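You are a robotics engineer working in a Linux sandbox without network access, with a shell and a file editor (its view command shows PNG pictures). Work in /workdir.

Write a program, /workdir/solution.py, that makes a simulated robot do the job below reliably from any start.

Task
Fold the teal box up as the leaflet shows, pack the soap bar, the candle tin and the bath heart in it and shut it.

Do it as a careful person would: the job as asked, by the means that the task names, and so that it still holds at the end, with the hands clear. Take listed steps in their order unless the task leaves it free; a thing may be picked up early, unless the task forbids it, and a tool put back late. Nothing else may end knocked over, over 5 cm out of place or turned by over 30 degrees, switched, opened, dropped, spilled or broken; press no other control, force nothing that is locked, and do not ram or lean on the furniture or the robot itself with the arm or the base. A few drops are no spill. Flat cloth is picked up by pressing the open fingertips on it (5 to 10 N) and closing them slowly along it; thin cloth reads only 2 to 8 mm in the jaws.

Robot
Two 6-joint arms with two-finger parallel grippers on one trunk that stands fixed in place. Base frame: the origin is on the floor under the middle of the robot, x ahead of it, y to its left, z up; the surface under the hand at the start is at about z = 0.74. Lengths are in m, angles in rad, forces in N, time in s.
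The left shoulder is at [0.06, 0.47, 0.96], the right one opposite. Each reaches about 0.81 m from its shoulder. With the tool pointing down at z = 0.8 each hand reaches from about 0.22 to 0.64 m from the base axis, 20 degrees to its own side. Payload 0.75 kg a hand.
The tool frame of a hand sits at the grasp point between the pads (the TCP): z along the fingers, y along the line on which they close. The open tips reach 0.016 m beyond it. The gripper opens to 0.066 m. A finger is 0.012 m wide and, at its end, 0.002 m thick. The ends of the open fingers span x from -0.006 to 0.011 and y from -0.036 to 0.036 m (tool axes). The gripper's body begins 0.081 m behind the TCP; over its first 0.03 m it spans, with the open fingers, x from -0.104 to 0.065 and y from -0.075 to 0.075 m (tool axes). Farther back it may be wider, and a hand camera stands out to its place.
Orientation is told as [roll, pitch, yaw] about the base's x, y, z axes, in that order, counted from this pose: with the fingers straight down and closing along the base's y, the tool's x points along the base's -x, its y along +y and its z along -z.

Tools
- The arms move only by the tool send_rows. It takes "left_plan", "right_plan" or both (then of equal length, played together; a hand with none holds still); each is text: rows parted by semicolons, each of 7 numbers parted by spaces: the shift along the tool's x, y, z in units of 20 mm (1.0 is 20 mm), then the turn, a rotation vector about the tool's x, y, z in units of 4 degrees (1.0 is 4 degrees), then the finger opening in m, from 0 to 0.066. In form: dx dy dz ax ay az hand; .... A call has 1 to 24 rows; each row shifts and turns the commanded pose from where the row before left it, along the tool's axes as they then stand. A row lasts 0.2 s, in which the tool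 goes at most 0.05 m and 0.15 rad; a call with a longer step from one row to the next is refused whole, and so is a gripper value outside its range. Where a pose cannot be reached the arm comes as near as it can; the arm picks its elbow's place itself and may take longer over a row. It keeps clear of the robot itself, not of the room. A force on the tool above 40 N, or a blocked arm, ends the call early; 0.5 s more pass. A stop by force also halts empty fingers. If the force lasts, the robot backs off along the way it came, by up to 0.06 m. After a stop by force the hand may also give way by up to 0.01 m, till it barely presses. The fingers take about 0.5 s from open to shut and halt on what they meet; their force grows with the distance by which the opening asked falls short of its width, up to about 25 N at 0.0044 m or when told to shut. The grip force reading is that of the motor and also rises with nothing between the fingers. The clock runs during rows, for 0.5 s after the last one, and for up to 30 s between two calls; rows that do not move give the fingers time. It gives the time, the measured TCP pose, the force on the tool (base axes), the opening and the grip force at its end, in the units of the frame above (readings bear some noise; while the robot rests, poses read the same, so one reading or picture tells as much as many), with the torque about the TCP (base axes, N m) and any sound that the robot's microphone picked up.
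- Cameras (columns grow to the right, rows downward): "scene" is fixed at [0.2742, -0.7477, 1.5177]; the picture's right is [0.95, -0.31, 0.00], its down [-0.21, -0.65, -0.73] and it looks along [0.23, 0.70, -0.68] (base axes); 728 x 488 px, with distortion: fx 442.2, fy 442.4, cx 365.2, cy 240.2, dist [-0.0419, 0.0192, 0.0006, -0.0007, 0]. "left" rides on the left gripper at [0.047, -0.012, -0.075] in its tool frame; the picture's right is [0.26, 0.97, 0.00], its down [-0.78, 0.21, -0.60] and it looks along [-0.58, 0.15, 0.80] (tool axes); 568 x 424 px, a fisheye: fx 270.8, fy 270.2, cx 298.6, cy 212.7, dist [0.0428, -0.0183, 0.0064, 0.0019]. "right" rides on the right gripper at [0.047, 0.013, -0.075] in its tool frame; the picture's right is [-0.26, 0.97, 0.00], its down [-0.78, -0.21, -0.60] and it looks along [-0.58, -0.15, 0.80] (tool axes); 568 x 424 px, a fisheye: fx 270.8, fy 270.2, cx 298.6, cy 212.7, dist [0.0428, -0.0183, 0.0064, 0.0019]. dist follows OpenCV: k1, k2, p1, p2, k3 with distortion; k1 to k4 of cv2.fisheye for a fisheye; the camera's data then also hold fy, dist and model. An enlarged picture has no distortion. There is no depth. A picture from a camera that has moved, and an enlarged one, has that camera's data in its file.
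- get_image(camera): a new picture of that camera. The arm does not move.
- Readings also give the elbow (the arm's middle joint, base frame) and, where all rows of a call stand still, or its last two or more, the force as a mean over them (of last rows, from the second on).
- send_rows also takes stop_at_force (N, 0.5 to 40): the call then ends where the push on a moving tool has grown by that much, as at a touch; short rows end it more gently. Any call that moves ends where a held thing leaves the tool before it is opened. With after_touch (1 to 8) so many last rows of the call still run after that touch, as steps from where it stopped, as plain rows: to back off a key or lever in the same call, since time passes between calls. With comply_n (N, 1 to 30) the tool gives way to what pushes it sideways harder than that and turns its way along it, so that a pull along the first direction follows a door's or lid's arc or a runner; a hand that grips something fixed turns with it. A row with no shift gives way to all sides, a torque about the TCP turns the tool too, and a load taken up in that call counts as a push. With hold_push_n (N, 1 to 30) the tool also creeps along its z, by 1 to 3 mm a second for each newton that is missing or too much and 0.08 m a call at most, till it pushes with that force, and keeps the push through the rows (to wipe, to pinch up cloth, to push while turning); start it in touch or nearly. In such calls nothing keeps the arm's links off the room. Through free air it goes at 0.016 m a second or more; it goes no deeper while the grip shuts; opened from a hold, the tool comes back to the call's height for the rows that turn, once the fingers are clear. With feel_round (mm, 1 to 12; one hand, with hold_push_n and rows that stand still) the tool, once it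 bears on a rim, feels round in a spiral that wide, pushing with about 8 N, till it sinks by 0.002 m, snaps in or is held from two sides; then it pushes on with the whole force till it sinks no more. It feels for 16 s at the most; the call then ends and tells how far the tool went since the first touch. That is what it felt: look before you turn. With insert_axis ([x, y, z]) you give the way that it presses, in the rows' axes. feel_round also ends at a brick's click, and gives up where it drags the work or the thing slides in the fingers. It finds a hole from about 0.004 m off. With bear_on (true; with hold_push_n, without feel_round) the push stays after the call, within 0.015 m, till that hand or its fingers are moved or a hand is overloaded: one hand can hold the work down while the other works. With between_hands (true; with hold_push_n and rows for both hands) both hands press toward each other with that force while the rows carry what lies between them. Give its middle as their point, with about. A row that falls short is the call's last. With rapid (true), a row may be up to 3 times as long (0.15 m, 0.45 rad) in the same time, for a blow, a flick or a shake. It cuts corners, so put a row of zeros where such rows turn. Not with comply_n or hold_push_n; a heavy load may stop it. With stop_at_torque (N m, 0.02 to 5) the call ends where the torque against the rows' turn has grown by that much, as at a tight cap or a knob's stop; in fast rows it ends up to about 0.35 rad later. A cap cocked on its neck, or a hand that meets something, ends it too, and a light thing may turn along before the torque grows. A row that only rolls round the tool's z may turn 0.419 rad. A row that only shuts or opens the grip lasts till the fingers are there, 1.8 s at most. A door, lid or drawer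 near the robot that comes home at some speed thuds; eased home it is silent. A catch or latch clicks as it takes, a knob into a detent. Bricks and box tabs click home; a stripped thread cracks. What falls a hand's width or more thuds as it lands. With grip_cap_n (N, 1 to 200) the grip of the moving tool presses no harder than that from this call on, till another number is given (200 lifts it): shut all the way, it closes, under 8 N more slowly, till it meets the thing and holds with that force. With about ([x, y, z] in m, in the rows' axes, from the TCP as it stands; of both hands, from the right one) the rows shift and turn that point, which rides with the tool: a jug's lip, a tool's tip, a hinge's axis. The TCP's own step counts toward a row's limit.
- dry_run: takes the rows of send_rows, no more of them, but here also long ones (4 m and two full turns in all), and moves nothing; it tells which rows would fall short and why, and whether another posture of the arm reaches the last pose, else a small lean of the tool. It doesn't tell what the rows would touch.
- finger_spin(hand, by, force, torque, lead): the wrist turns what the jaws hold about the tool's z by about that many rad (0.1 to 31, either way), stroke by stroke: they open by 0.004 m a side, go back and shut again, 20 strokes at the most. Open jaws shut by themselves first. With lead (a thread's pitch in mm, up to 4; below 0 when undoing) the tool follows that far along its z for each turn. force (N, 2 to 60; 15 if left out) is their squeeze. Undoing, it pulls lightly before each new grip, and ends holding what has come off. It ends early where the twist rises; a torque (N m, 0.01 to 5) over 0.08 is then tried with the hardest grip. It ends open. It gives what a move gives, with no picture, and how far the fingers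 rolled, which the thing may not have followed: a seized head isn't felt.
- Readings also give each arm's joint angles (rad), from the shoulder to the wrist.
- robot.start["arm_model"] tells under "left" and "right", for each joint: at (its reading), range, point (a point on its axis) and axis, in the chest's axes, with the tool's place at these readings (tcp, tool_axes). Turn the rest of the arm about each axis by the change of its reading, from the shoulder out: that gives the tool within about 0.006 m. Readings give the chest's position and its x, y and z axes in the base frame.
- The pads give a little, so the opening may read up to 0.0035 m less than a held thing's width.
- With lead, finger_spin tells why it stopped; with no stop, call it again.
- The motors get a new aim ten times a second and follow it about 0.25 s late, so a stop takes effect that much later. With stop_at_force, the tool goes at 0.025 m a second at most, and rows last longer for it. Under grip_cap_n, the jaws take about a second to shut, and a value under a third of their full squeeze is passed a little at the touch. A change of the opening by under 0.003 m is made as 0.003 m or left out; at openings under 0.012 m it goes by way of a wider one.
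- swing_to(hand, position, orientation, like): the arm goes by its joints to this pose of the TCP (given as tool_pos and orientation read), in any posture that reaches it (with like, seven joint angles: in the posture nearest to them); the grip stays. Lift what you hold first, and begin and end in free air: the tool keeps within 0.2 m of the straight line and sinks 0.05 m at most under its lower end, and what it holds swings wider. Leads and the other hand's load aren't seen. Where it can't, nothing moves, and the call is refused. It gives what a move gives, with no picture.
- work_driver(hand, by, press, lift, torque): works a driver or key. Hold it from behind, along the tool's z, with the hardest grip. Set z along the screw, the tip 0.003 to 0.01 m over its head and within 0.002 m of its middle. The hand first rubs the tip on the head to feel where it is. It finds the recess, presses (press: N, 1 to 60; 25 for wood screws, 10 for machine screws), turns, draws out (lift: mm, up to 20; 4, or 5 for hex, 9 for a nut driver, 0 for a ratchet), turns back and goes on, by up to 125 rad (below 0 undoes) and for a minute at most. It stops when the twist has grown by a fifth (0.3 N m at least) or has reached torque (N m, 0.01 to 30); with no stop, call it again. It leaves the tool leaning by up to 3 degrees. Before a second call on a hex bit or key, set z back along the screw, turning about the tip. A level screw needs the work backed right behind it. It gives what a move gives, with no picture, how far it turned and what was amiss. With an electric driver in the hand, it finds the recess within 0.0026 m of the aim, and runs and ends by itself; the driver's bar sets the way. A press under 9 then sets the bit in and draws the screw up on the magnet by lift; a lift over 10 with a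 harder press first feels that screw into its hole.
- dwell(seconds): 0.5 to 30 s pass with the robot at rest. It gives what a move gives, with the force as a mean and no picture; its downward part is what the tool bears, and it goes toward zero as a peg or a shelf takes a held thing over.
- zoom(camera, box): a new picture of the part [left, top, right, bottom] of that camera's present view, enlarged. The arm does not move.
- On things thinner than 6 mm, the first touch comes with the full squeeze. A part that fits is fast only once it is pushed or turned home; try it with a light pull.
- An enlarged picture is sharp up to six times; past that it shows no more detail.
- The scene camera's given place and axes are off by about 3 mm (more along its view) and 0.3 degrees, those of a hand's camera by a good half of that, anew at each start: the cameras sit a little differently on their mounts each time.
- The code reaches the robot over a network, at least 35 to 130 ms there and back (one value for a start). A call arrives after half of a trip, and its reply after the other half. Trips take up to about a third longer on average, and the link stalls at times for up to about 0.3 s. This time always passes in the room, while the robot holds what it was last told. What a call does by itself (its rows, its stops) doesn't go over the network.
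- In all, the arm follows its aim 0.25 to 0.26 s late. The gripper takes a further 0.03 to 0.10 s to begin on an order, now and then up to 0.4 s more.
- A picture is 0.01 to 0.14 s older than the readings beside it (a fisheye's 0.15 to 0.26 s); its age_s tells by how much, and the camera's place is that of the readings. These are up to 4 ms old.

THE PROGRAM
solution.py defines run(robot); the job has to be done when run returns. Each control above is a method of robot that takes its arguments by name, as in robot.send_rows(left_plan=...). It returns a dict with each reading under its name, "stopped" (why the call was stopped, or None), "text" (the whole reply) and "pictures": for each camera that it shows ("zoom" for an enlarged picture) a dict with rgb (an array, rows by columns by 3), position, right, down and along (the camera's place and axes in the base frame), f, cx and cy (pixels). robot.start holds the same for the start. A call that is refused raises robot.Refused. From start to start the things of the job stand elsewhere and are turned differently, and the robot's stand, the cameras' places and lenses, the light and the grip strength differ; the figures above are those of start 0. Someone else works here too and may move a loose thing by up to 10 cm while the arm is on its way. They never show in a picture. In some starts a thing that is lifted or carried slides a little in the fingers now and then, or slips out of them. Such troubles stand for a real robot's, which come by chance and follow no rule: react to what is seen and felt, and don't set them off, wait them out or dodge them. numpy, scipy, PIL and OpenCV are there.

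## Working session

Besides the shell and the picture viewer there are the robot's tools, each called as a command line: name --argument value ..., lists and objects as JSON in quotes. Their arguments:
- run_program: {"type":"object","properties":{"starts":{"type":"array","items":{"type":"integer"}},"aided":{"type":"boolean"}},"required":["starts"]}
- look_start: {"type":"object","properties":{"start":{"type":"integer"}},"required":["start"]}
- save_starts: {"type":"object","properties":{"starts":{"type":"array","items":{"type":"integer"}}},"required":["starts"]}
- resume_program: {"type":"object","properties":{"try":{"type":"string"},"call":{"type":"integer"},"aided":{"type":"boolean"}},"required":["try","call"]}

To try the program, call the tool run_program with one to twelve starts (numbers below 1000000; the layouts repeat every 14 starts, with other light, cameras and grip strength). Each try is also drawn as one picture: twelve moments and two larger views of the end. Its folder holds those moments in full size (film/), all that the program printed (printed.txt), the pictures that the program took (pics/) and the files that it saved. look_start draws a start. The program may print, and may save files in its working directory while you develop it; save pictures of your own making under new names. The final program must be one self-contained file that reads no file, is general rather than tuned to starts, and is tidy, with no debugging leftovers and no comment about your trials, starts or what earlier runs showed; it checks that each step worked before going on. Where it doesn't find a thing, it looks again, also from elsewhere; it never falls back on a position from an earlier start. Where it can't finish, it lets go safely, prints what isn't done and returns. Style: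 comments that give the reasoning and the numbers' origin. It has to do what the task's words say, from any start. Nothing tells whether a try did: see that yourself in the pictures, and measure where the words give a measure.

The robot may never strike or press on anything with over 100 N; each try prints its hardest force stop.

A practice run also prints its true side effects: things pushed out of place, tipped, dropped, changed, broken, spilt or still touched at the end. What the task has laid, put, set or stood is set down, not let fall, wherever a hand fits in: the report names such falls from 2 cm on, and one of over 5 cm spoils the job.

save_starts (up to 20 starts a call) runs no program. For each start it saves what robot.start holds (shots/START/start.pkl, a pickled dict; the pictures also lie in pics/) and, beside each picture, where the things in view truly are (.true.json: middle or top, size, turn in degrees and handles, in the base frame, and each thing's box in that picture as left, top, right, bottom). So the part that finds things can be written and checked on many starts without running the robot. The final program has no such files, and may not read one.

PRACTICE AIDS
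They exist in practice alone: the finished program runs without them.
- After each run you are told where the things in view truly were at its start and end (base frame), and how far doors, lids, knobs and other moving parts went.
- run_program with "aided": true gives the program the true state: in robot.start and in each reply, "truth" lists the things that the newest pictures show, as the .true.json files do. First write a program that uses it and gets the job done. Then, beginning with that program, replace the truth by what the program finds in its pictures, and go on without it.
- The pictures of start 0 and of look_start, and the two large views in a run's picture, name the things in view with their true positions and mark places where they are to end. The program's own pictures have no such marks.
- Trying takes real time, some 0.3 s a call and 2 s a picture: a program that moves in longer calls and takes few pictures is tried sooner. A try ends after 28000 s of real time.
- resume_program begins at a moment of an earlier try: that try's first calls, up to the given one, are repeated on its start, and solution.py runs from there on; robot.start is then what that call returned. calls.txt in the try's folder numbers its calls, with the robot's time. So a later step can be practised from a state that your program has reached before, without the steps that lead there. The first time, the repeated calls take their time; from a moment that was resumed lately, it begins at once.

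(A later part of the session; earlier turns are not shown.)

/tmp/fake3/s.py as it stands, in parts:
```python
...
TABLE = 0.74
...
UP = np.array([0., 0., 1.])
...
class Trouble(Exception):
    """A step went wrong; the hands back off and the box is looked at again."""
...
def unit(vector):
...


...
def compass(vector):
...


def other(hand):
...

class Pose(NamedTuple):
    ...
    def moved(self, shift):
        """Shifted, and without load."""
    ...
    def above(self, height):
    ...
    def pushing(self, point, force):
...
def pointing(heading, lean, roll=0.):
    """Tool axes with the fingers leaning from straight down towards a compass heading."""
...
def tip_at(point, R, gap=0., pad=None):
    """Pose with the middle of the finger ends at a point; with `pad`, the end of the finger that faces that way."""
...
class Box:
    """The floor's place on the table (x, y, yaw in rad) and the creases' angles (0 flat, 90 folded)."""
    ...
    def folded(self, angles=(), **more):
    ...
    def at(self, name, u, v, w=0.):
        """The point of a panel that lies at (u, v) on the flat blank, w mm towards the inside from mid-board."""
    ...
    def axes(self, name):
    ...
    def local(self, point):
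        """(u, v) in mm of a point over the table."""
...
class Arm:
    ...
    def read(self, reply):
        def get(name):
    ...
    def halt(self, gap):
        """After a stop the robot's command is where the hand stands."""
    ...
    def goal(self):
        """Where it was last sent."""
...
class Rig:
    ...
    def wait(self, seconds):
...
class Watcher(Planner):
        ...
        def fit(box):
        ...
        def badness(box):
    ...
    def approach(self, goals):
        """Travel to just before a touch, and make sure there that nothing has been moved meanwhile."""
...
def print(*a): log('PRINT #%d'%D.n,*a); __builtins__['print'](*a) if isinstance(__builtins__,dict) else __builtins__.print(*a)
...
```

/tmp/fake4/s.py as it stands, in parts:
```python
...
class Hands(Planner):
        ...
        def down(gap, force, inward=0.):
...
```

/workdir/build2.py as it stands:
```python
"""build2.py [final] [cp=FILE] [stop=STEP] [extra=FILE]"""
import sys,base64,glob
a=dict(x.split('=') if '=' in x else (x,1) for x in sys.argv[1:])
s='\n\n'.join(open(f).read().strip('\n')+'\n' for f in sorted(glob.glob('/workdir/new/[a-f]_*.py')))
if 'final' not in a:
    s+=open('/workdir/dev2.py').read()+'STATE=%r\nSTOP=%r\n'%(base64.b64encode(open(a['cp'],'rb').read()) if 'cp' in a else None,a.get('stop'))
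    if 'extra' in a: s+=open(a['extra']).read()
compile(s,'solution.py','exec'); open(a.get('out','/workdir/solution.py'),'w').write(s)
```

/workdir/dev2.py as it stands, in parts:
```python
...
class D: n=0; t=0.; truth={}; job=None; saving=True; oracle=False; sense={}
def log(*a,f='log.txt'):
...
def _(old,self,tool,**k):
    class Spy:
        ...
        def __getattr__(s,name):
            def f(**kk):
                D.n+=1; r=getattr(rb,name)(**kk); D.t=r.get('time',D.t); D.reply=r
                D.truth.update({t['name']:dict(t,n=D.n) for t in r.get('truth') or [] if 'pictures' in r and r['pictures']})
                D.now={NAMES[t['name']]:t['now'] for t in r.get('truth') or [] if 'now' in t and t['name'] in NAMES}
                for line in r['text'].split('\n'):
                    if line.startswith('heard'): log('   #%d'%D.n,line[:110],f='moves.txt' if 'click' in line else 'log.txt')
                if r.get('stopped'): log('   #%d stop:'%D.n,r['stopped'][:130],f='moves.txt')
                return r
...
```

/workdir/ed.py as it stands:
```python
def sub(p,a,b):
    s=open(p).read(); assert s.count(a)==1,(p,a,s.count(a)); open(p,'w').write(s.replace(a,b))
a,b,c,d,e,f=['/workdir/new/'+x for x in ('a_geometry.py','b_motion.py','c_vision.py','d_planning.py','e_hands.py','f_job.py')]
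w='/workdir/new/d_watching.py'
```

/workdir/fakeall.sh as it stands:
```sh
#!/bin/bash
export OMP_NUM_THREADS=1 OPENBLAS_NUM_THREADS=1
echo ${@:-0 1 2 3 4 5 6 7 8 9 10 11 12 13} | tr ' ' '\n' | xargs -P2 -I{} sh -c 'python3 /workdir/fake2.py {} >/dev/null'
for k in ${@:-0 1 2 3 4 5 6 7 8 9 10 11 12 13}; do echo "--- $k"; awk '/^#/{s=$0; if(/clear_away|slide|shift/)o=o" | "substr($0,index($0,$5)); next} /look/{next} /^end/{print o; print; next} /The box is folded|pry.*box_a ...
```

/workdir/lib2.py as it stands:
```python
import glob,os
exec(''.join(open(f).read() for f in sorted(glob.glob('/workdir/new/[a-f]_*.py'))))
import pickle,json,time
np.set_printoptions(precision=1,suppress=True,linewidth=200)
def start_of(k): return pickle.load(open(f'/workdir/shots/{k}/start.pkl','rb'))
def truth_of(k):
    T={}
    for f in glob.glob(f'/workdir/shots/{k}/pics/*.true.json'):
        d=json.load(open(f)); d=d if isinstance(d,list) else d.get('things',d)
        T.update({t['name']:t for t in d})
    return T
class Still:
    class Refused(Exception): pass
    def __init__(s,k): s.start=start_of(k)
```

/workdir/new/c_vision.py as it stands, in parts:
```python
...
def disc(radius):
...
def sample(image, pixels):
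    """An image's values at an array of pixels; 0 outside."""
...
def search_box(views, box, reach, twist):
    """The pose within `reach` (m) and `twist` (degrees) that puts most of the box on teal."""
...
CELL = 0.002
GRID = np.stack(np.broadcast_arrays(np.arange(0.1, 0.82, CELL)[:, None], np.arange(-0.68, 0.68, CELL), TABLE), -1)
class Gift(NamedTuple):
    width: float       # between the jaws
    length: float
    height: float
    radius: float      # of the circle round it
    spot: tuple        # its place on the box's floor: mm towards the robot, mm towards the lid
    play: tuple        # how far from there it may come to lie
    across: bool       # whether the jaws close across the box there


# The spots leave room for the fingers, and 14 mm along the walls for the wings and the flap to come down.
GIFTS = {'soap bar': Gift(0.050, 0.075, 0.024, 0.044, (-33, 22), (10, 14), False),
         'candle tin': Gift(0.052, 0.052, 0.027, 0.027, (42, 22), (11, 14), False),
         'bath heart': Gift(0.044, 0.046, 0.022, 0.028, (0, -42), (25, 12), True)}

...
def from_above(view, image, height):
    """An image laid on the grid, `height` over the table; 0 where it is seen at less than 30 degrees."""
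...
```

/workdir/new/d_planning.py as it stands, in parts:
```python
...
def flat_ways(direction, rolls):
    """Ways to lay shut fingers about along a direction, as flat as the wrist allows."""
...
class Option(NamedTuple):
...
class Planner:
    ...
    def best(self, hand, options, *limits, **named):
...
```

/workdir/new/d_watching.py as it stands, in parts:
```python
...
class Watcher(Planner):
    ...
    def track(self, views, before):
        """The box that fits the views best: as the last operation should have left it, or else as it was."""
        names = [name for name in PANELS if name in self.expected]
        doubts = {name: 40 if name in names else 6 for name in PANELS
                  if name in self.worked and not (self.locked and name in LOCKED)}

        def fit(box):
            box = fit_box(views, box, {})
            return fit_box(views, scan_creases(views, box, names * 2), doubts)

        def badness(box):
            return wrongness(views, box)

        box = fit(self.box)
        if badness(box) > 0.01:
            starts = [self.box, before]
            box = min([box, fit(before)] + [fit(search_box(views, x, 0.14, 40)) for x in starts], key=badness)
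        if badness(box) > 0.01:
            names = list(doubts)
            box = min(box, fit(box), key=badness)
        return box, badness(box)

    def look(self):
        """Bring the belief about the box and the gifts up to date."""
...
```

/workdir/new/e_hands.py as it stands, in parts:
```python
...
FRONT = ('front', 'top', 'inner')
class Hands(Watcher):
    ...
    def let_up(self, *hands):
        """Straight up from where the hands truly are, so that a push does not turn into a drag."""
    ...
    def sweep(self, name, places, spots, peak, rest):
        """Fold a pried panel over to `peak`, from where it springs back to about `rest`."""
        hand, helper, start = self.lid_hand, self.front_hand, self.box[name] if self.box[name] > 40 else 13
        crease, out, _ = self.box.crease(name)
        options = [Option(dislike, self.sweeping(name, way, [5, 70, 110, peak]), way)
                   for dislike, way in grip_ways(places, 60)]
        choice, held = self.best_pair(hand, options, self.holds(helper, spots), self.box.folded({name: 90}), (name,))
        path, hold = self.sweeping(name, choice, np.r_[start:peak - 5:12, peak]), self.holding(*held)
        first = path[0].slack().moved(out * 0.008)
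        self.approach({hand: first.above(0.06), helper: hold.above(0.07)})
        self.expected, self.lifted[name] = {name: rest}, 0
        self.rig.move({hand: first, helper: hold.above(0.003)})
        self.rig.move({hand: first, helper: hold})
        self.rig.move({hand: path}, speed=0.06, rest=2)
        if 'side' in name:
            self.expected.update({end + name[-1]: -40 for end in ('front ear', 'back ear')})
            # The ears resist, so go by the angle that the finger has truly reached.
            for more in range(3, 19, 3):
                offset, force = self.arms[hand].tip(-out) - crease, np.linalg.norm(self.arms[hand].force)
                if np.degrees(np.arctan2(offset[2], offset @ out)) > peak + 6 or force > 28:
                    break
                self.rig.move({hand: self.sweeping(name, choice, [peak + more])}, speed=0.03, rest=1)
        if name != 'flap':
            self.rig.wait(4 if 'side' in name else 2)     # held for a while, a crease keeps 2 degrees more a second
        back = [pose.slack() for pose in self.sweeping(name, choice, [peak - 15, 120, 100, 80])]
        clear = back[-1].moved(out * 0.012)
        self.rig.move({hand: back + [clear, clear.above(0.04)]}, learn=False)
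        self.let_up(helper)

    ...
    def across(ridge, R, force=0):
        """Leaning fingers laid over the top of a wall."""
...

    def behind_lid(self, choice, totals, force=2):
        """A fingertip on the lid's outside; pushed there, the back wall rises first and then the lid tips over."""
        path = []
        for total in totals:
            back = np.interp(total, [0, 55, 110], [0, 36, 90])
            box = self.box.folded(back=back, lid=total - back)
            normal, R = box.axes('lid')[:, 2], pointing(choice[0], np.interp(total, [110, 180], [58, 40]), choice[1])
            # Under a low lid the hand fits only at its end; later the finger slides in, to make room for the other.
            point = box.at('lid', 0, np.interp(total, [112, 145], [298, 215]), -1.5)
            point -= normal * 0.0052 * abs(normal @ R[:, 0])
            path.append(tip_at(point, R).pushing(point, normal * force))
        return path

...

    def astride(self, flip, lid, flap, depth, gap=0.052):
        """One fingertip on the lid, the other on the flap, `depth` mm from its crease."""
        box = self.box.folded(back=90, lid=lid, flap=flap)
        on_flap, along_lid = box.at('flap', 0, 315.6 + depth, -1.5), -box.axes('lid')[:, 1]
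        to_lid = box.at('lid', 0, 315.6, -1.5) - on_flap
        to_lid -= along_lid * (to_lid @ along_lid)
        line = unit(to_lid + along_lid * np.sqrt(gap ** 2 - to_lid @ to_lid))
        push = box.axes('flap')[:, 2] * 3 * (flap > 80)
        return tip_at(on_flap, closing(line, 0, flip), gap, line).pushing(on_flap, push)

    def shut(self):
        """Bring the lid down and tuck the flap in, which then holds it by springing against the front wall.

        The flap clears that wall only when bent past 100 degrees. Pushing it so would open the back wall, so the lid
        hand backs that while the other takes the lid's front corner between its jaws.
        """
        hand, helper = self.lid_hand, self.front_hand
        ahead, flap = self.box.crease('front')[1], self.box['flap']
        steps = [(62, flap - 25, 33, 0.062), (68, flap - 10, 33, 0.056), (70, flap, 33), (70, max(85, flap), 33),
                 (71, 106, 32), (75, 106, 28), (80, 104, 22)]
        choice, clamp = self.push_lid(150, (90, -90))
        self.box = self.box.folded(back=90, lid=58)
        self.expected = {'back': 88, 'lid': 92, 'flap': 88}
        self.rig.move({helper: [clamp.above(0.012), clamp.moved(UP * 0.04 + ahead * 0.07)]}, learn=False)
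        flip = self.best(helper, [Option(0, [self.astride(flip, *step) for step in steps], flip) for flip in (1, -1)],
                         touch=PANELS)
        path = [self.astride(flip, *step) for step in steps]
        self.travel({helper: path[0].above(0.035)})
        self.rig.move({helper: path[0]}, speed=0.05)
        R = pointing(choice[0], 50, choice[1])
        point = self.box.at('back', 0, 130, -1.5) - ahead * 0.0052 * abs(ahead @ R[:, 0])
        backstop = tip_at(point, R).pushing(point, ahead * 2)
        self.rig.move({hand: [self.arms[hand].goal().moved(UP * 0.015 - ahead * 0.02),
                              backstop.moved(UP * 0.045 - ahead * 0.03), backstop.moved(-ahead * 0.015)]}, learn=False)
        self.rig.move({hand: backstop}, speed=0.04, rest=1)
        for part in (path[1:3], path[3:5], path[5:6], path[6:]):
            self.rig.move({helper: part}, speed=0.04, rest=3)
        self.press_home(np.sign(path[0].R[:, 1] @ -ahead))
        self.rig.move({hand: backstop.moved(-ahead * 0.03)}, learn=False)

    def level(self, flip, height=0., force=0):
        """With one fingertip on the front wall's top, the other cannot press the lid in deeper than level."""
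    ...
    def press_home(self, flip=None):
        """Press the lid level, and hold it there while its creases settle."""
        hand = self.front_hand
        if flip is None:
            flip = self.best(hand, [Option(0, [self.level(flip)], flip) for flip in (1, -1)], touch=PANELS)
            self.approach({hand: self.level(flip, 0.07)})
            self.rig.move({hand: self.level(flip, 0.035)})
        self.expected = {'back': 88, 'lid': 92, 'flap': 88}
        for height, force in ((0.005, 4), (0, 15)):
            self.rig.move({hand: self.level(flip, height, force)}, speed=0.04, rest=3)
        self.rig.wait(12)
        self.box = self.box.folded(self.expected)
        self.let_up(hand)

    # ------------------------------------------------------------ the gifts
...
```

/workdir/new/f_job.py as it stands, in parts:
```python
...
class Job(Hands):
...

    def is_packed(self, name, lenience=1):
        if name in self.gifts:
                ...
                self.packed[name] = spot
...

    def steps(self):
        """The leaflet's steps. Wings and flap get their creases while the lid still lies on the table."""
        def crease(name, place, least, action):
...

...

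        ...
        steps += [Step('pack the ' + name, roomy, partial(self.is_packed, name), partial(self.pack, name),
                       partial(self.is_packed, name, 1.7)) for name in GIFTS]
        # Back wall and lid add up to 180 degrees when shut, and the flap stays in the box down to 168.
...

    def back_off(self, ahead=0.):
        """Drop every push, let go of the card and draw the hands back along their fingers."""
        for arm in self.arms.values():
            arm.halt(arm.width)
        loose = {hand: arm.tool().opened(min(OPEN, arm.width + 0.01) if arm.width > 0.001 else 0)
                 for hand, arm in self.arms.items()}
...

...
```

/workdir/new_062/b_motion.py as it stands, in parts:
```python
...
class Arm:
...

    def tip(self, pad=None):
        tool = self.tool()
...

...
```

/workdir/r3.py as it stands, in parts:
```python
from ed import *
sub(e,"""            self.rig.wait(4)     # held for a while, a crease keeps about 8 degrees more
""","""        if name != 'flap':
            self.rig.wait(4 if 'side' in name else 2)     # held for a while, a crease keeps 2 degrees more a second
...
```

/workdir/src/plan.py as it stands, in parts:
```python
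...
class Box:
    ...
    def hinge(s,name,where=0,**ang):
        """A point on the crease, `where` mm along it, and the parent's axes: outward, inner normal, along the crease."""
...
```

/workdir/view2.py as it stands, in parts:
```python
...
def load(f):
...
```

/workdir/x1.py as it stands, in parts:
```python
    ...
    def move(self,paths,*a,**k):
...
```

```bash
cd /workdir && cat > r4.py <<'EOF'
from ed import *
def between(p,start,end,new):
    s=open(p).read(); assert s.count(start)==1,start; i=s.index(start); j=s.index(end,i); open(p,'w').write(s[:i]+new+s[j:])
sub(e,"""        if name != 'flap':
            self.rig.wait(4 if 'side' in name else 2)     # held for a while, a crease keeps 2 degrees more a second
""","""            self.rig.wait(4)     # held for a while, a crease keeps about 8 degrees more
""")
sub(e,"""        self.rig.move({hand: path}, speed=0.06, rest=2)
        if 'side' in name:
""","""        # A wing has to stay just past square, or it lands on the side wall; a second's hold sees to that.
        self.rig.move({hand: path}, speed=0.06, rest=6 if 'wing' in name else 2)
        if 'side' in name:
""")
between(e,"    def behind_lid(","    def astride(",'''    def behind_lid(self, choice, steps, force=2):
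        """A fingertip on the outside of the back wall or the lid, at each (back wall's angle, lid's angle, v)."""
        path = []
        for back, lid, v in steps:
            box, name = self.box.folded(back=back, lid=lid), 'lid' if v > 142.6 else 'back'
            normal, R = box.axes(name)[:, 2], pointing(choice[0], np.interp(back + lid, [110, 180], [58, 40]), choice[1])
            point = box.at(name, 0, v, -1.5) - normal * 0.0052 * abs(normal @ R[:, 0])
            path.append(tip_at(point, R).pushing(point, normal * force))
        return path

    @staticmethod
    def rising(start, end):
        """Steps between two angles of the lid to the table: the back wall rises first, then the lid tips over."""
        totals = np.linspace(start, end, 12)
        backs = np.interp(totals, [0, 55, 110], [0, 36, 90])
        # Under a low lid the hand fits only at its end; later the finger slides in, to make room for the other.
        return list(zip(backs, totals - backs, np.interp(totals, [112, 145], [298, 215])))

    def push_lid(self, steps, rolls):
        """Push back wall and lid through these steps, with the other hand clamping the front wall."""
        hand, helper = self.lid_hand, self.front_hand
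        ahead, ridge = self.box.crease('front')[1], self.box.at('floor', 0, -88, 54)
        ways = [(aside, (compass(ahead) + aside, roll)) for aside in range(-30, 31, 15) for roll in rolls]
        choice = self.best(hand, [Option(abs(aside) / 100, self.behind_lid(way, steps), way) for aside, way in ways],
                           Box(self.box.pose))
        clamps = [(dislike, self.across(ridge, R, 18)) for dislike, R in flat_ways(-ahead, (0, 45, -45, 90, -90))]
        clamp = self.best(helper, [Option(dislike, [pose], pose) for dislike, pose in clamps],
                          self.box.folded(back=90, lid=62), FRONT)
        path = self.behind_lid(choice, steps)
        away = path[0].moved(-ahead * 0.06)
        self.approach({hand: away.above(0.06 if away.p[2] < TABLE + 0.1 else 0), helper: clamp.above(0.06)})
        self.expected = {'back': 36, 'lid': 7}
        self.rig.move({hand: away, helper: clamp.above(0.006)})
        self.rig.move({helper: clamp}, rest=1)
        for first in range(0, len(path), 3):
            self.rig.move({hand: path[first:first + 3]})
            if self.arms[hand].lag() > 0.018:
                raise Trouble('something is in the way of the lid')
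        return choice, clamp

    def raise_back(self):
        choice, _ = self.push_lid(self.rising(self.box.lid_angle - 5, 112), (0, 90, -90))
        self.rig.wait(4)
        back = self.behind_lid(choice, self.rising(105, 45), 0)
        self.rig.move({self.lid_hand: back + [back[-1].moved(self.box.axes('floor')[:, 1] * 0.05)]}, learn=False)
        self.let_up(self.front_hand)

''')
sub(e,"""        choice, clamp = self.push_lid(150, (90, -90))
""","""        pushes, lid = self.rising(self.box.lid_angle - 5, 150), self.box['lid']
        if lid > 28:
            # A lid that has been down before would put its wings on the ears, unless the back wall is pushed up first.
            pushes = [(back, lid, 135) for back in np.linspace(self.box['back'] - 12, 90, 6)]
            pushes += np.linspace((90, lid, 148), pushes_end, 6).tolist()
        choice, clamp = self.push_lid(pushes, (90, -90))
""".replace('pushes_end','(90, 60, 215)'))
sub(e,"""        R = pointing(choice[0], 50, choice[1])
        point = self.box.at('back', 0, 130, -1.5) - ahead * 0.0052 * abs(ahead @ R[:, 0])
        backstop = tip_at(point, R).pushing(point, ahead * 2)
""","""        backstop = self.behind_lid(choice, [(90, 52, 130)])[0]
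""")
sub(e,"""        for height, force in ((0.005, 4), (0, 15)):
            self.rig.move({hand: self.level(flip, height, force)}, speed=0.04, rest=3)
        self.rig.wait(12)
        self.box = self.box.folded(self.expected)
        self.let_up(hand)
""","""        self.rig.move({hand: self.level(flip, 0.005, 4)}, speed=0.04, rest=3)
        if self.arms[hand].lag() < 0.015:     # or else something is in the way, which more force would only crush
            self.rig.move({hand: self.level(flip, 0, 15)}, speed=0.04, rest=3)
            self.rig.wait(12)
        self.box = self.box.folded(self.expected)
        # A lid that does not hold springs up, so the hand leaves it away from the hinge.
        tool, ahead = self.arms[hand].tool(), self.box.crease('front')[1]
        self.rig.move({hand: [tool.above(0.025), tool.moved((UP + ahead) * 0.07)]}, speed=0.15, learn=False)
""")
sub(b,"""    def tip(self, pad=None):""","""    def lag(self):
        \"\"\"How far the hand has stayed behind its goal, against the way that it pushes.\"\"\"
        return (self.goal().p - self.tool().p) @ unit(self.row.load[:3])

    def tip(self, pad=None):""")
sub(f,"""        for arm in self.arms.values():
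            arm.halt(arm.width)
        loose =""","""        loose =""")
sub(w,"""            box = min(box, fit(box), key=badness)
""","""            box = min(box, fit(box), key=badness)
        if badness(box) > 0.05:
            box = min(box, fit(search_box(views, before, 0.3, 180)), key=badness)
""")
sub(c,"""GIFTS = {'soap bar': Gift(0.050, 0.075, 0.024, 0.044, (-33, 22), (10, 14), False),
         'candle tin': Gift(0.052, 0.052, 0.027, 0.027, (42, 22), (11, 14), False),
         'bath heart': Gift(0.044, 0.046, 0.022, 0.028, (0, -42), (25, 12), True)}""",
"""GIFTS = {'soap bar': Gift(0.050, 0.075, 0.024, 0.044, (-23, 22), (-45, -16, 5, 42), True),
         'candle tin': Gift(0.052, 0.052, 0.027, 0.027, (38, 22), (20, 46, 10, 50), False),
         'bath heart': Gift(0.044, 0.046, 0.022, 0.028, (22, -41), (-45, 45, -52, -20), True)}""")
sub(c,"    play: tuple        # how far from there it may come to lie","    bounds: tuple      # within which it may come to lie: least and greatest of each of these")
sub(c,"# The spots leave room for the fingers, and 14 mm along the walls for the wings and the flap to come down.","# The spots leave room for the fingers; the bounds leave 12 mm along the walls for the wings and the flap to come down.")
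between(f,"    def is_packed(","    def steps(","""    def is_packed(self, name, spare=0):
        if name in self.gifts:
            spot, (low, high) = self.box.local(self.gifts[name].point), np.reshape(GIFTS[name].bounds, (2, 2)).T
            if (np.abs(spot * [self.near, 1] - (low + high) / 2) < (high - low) / 2 + spare).all():
                self.packed[name] = spot
        return name in self.packed

""")
sub(f,"partial(self.is_packed, name, 1.7)","partial(self.is_packed, name, 6)")
s=open('dev2.py').read()
s=s.replace("                if r.get('stopped'):","                if 'command' in r['text'] and not r.get('stopped'): log('   #%d text:'%D.n,[l[:260] for l in r['text'].split('\\n') if 'command' in l])\n                if r.get('stopped'):")
open('dev2.py','w').write(s)
EOF
python3 r4.py && python3 build2.py && ./fakeall.sh 6 3 5 && grep -h "pack\|shut" /tmp/fake6/log.txt | head; python3 build2.py cp=runs/065_start99/cp0429.pkl; awk 'length>120{print FILENAME":"FNR}' new/*.py
```

```text
--- 6
#144 roll the front wall fold_front >   plan roll_front:1682 l other_arm=0.04
#242 pack the soap bar  >   plan carry:1948 l wrist_flip=0.03 stand=-0.50
#242 pack the soap bar  >   drag soap bar [234. 406.] [304. 406.]
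 | clear_away candle tin | clear_away bath heart | slide [350.  15. 180.] | slide [385.  15. 180.]
end #316 716 s {('fold the sideL', 'preparing'): 3}
--- 3
#130 roll the front wall fold_front >   plan roll_front:1682 r other_arm=0.04
 | clear_away bath heart | slide [350. -15.   0.] | slide [385. -15.   0.]
end #298 691 s {}
--- 5
#2 fold the sideL clear_away soap bar >   plan carry:1948 l stand=-0.69
#2 fold the sideL clear_away soap bar >   drag soap bar [232. 289.] [302. 289.]
#153 roll the front wall fold_front >   plan roll_front:1682 l other_arm=0.04
 | clear_away soap bar | clear_away soap bar | clear_away candle tin | slide [345.  15. 180.] | slide [380.  -5. 186.]
end #322 750 s {('fold the sideL', 'preparing'): 4}
#242 pack the soap bar 
#248 pack the soap bar 
#261 pack the candle tin 
#278 pack the bath heart 
#291 shut the lid 
PRINT #316 The box is folded, packed and shut.
new/e_hands.py:359
```

```bash
cd /workdir && python3 - <<'EOF'
from ed import *
sub(e,"""            normal, R = box.axes(name)[:, 2], pointing(choice[0], np.interp(back + lid, [110, 180], [58, 40]), choice[1])
""","""            normal, lean = box.axes(name)[:, 2], np.interp(back + lid, [110, 180], [58, 40])
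            R = pointing(choice[0], lean, choice[1])
""")
EOF
cat > x3.py <<'EOF'
def patch(job):
    job.count['shut the lid']=9
EOF
python3 build2.py cp=runs/065_start99/cp0429.pkl extra=x3.py
```

```text
(no output)
```

resume_program --try "065_start99" --call 151 --aided true

```text
start 99: the program ran to its end; ended at 360 s after 24 calls; force stops 0; side effects: none; picture: runs/066_start99/film.png
truly, at the start (base frame, m): teal box middle [0.387, 0.162, 0.741], turned -168.0 degrees; soap bar middle [0.552, 0.415, 0.752], turned 126.0 degrees; teal box inside top [0.387, 0.16, 0.743], turned -168.0 degrees; candle tin middle [0.442, -0.313, 0.753], turned 90.0 degrees; bath heart middle [0.461, 0.416, 0.751], turned -27.0 degrees; teal box right back ear middle [0.302, 0.024, 0.741], turned to 0.0 degrees (shut 90.0, open 0.0); teal box right side middle [0.277, 0.138, 0.741], turned to 0.0 degrees (shut 90.0, open 0.0); teal box right lid wing middle [0.337, -0.087, 0.741], turned to 0.0 degrees (shut 90.0, open 0.0); teal box back wall middle [0.412, 0.047, 0.741], turned to -0.0 degrees (shut 90.0, open 0.0); teal box lid middle [0.436, -0.062, 0.741], turned to 0.0 degrees (shut 90.0, open 0.0); teal box inner wall middle [0.35, 0.332, 0.741], turned to 0.0 degrees (shut 90.0, open 0.0); teal box right front ear middle [0.252, 0.253, 0.741], turned to -0.0 degrees (shut 90.0, open 0.0); teal box left back ear middle [0.521, 0.071, 0.741], turned to 0.0 degrees (shut 90.0, open 0.0); teal box wall top middle [0.356, 0.304, 0.741], turned to -0.0 degrees (shut 90.0, open 0.0); teal box lid flap middle [0.459, -0.167, 0.741], turned to 0.0 degrees (shut 90.0, open 0.0); teal box left front ear middle [0.471, 0.3, 0.741], turned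 to -0.0 degrees (shut 90.0, open 0.0)
truly, at the end (base frame, m): teal box middle [0.381, 0.013, 0.742], turned 178.0 degrees; soap bar middle [0.552, 0.415, 0.752], turned 126.0 degrees; teal box inside top [0.381, 0.011, 0.743], turned 178.0 degrees; candle tin middle [0.559, -0.362, 0.753], turned 90.0 degrees; bath heart middle [0.452, 0.462, 0.751], turned -26.0 degrees; teal box inner wall middle [0.388, 0.188, 0.742], turned to -0.0 degrees (shut 90.0, open 0.0); teal box lid flap middle [0.367, -0.323, 0.742], turned to 0.0 degrees (shut 90.0, open 0.0); teal box wall top middle [0.387, 0.159, 0.742], turned to -0.0 degrees (shut 90.0, open 0.0); teal box lid middle [0.372, -0.216, 0.741], turned to 0.0 degrees (shut 90.0, open 0.0); teal box front wall middle [0.386, 0.13, 0.742], turned to 0.0 degrees (shut 90.0, open 0.0); teal box right front ear middle [0.275, 0.135, 0.749], turned to 0.0 degrees (shut 90.0, open 0.0); teal box left front ear middle [0.483, 0.125, 0.766], turned to -14.8 degrees (shut 90.0, open 0.0); teal box right lid wing middle [0.27, -0.215, 0.742], turned to 0.1 degrees (shut 90.0, open 0.0); teal box left lid wing middle [0.473, -0.224, 0.742], turned to 0.1 degrees (shut 90.0, open 0.0); teal box back wall middle [0.376, -0.104, 0.741], turned to -0.0 degrees (shut 90.0, open 0.0); teal box left back ear middle [0.473, -0.107, 0.766], turned to -14.7 degrees (shut 90.0, open 0.0)
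truly, parts that move: teal box right back ear turns from 90 (shut) to 0 (open) degrees: 0 at the start, 0 to 0 on the way, 0 at the end; teal box right side turns from 90 (shut) to 0 (open) degrees: 0 at the start, 0 to 40.9 on the way, 16.5 at the end; teal box right lid wing turns from 90 (shut) to 0 (open) degrees: 0 at the start, 0 to 0.1 on the way, 0.1 at the end; teal box back wall turns from 90 (shut) to 0 (open) degrees: -0 at the start, -0 to -0 on the way, -0 at the end; teal box lid turns from 90 (shut) to 0 (open) degrees: 0 at the start, 0 to 0 on the way, 0 at the end; teal box inner wall turns from 90 (shut) to 0 (open) degrees: 0 at the start, 0 to 0 on the way, -0 at the end; teal box right front ear turns from 90 (shut) to 0 (open) degrees: -0 at the start, -0 to -0 on the way, 0 at the end; teal box left back ear turns from 90 (shut) to 0 (open) degrees: 0 at the start, -34.8 to 0 on the way, -14.7 at the end
Backing off: a pose is out of reach.
stuck the box cannot be made out any more
```

```bash
cd /workdir && head -3 runs/065_start99/calls.txt; tail -2 runs/065_start99/calls.txt; ls runs | tail -2
```

```text
1 5.2 s send_rows
2 8.4 s send_rows
3 8.4 s get_image
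596 1174.5 s get_image
597 1174.6 s get_image
065_start99
066_start99
```

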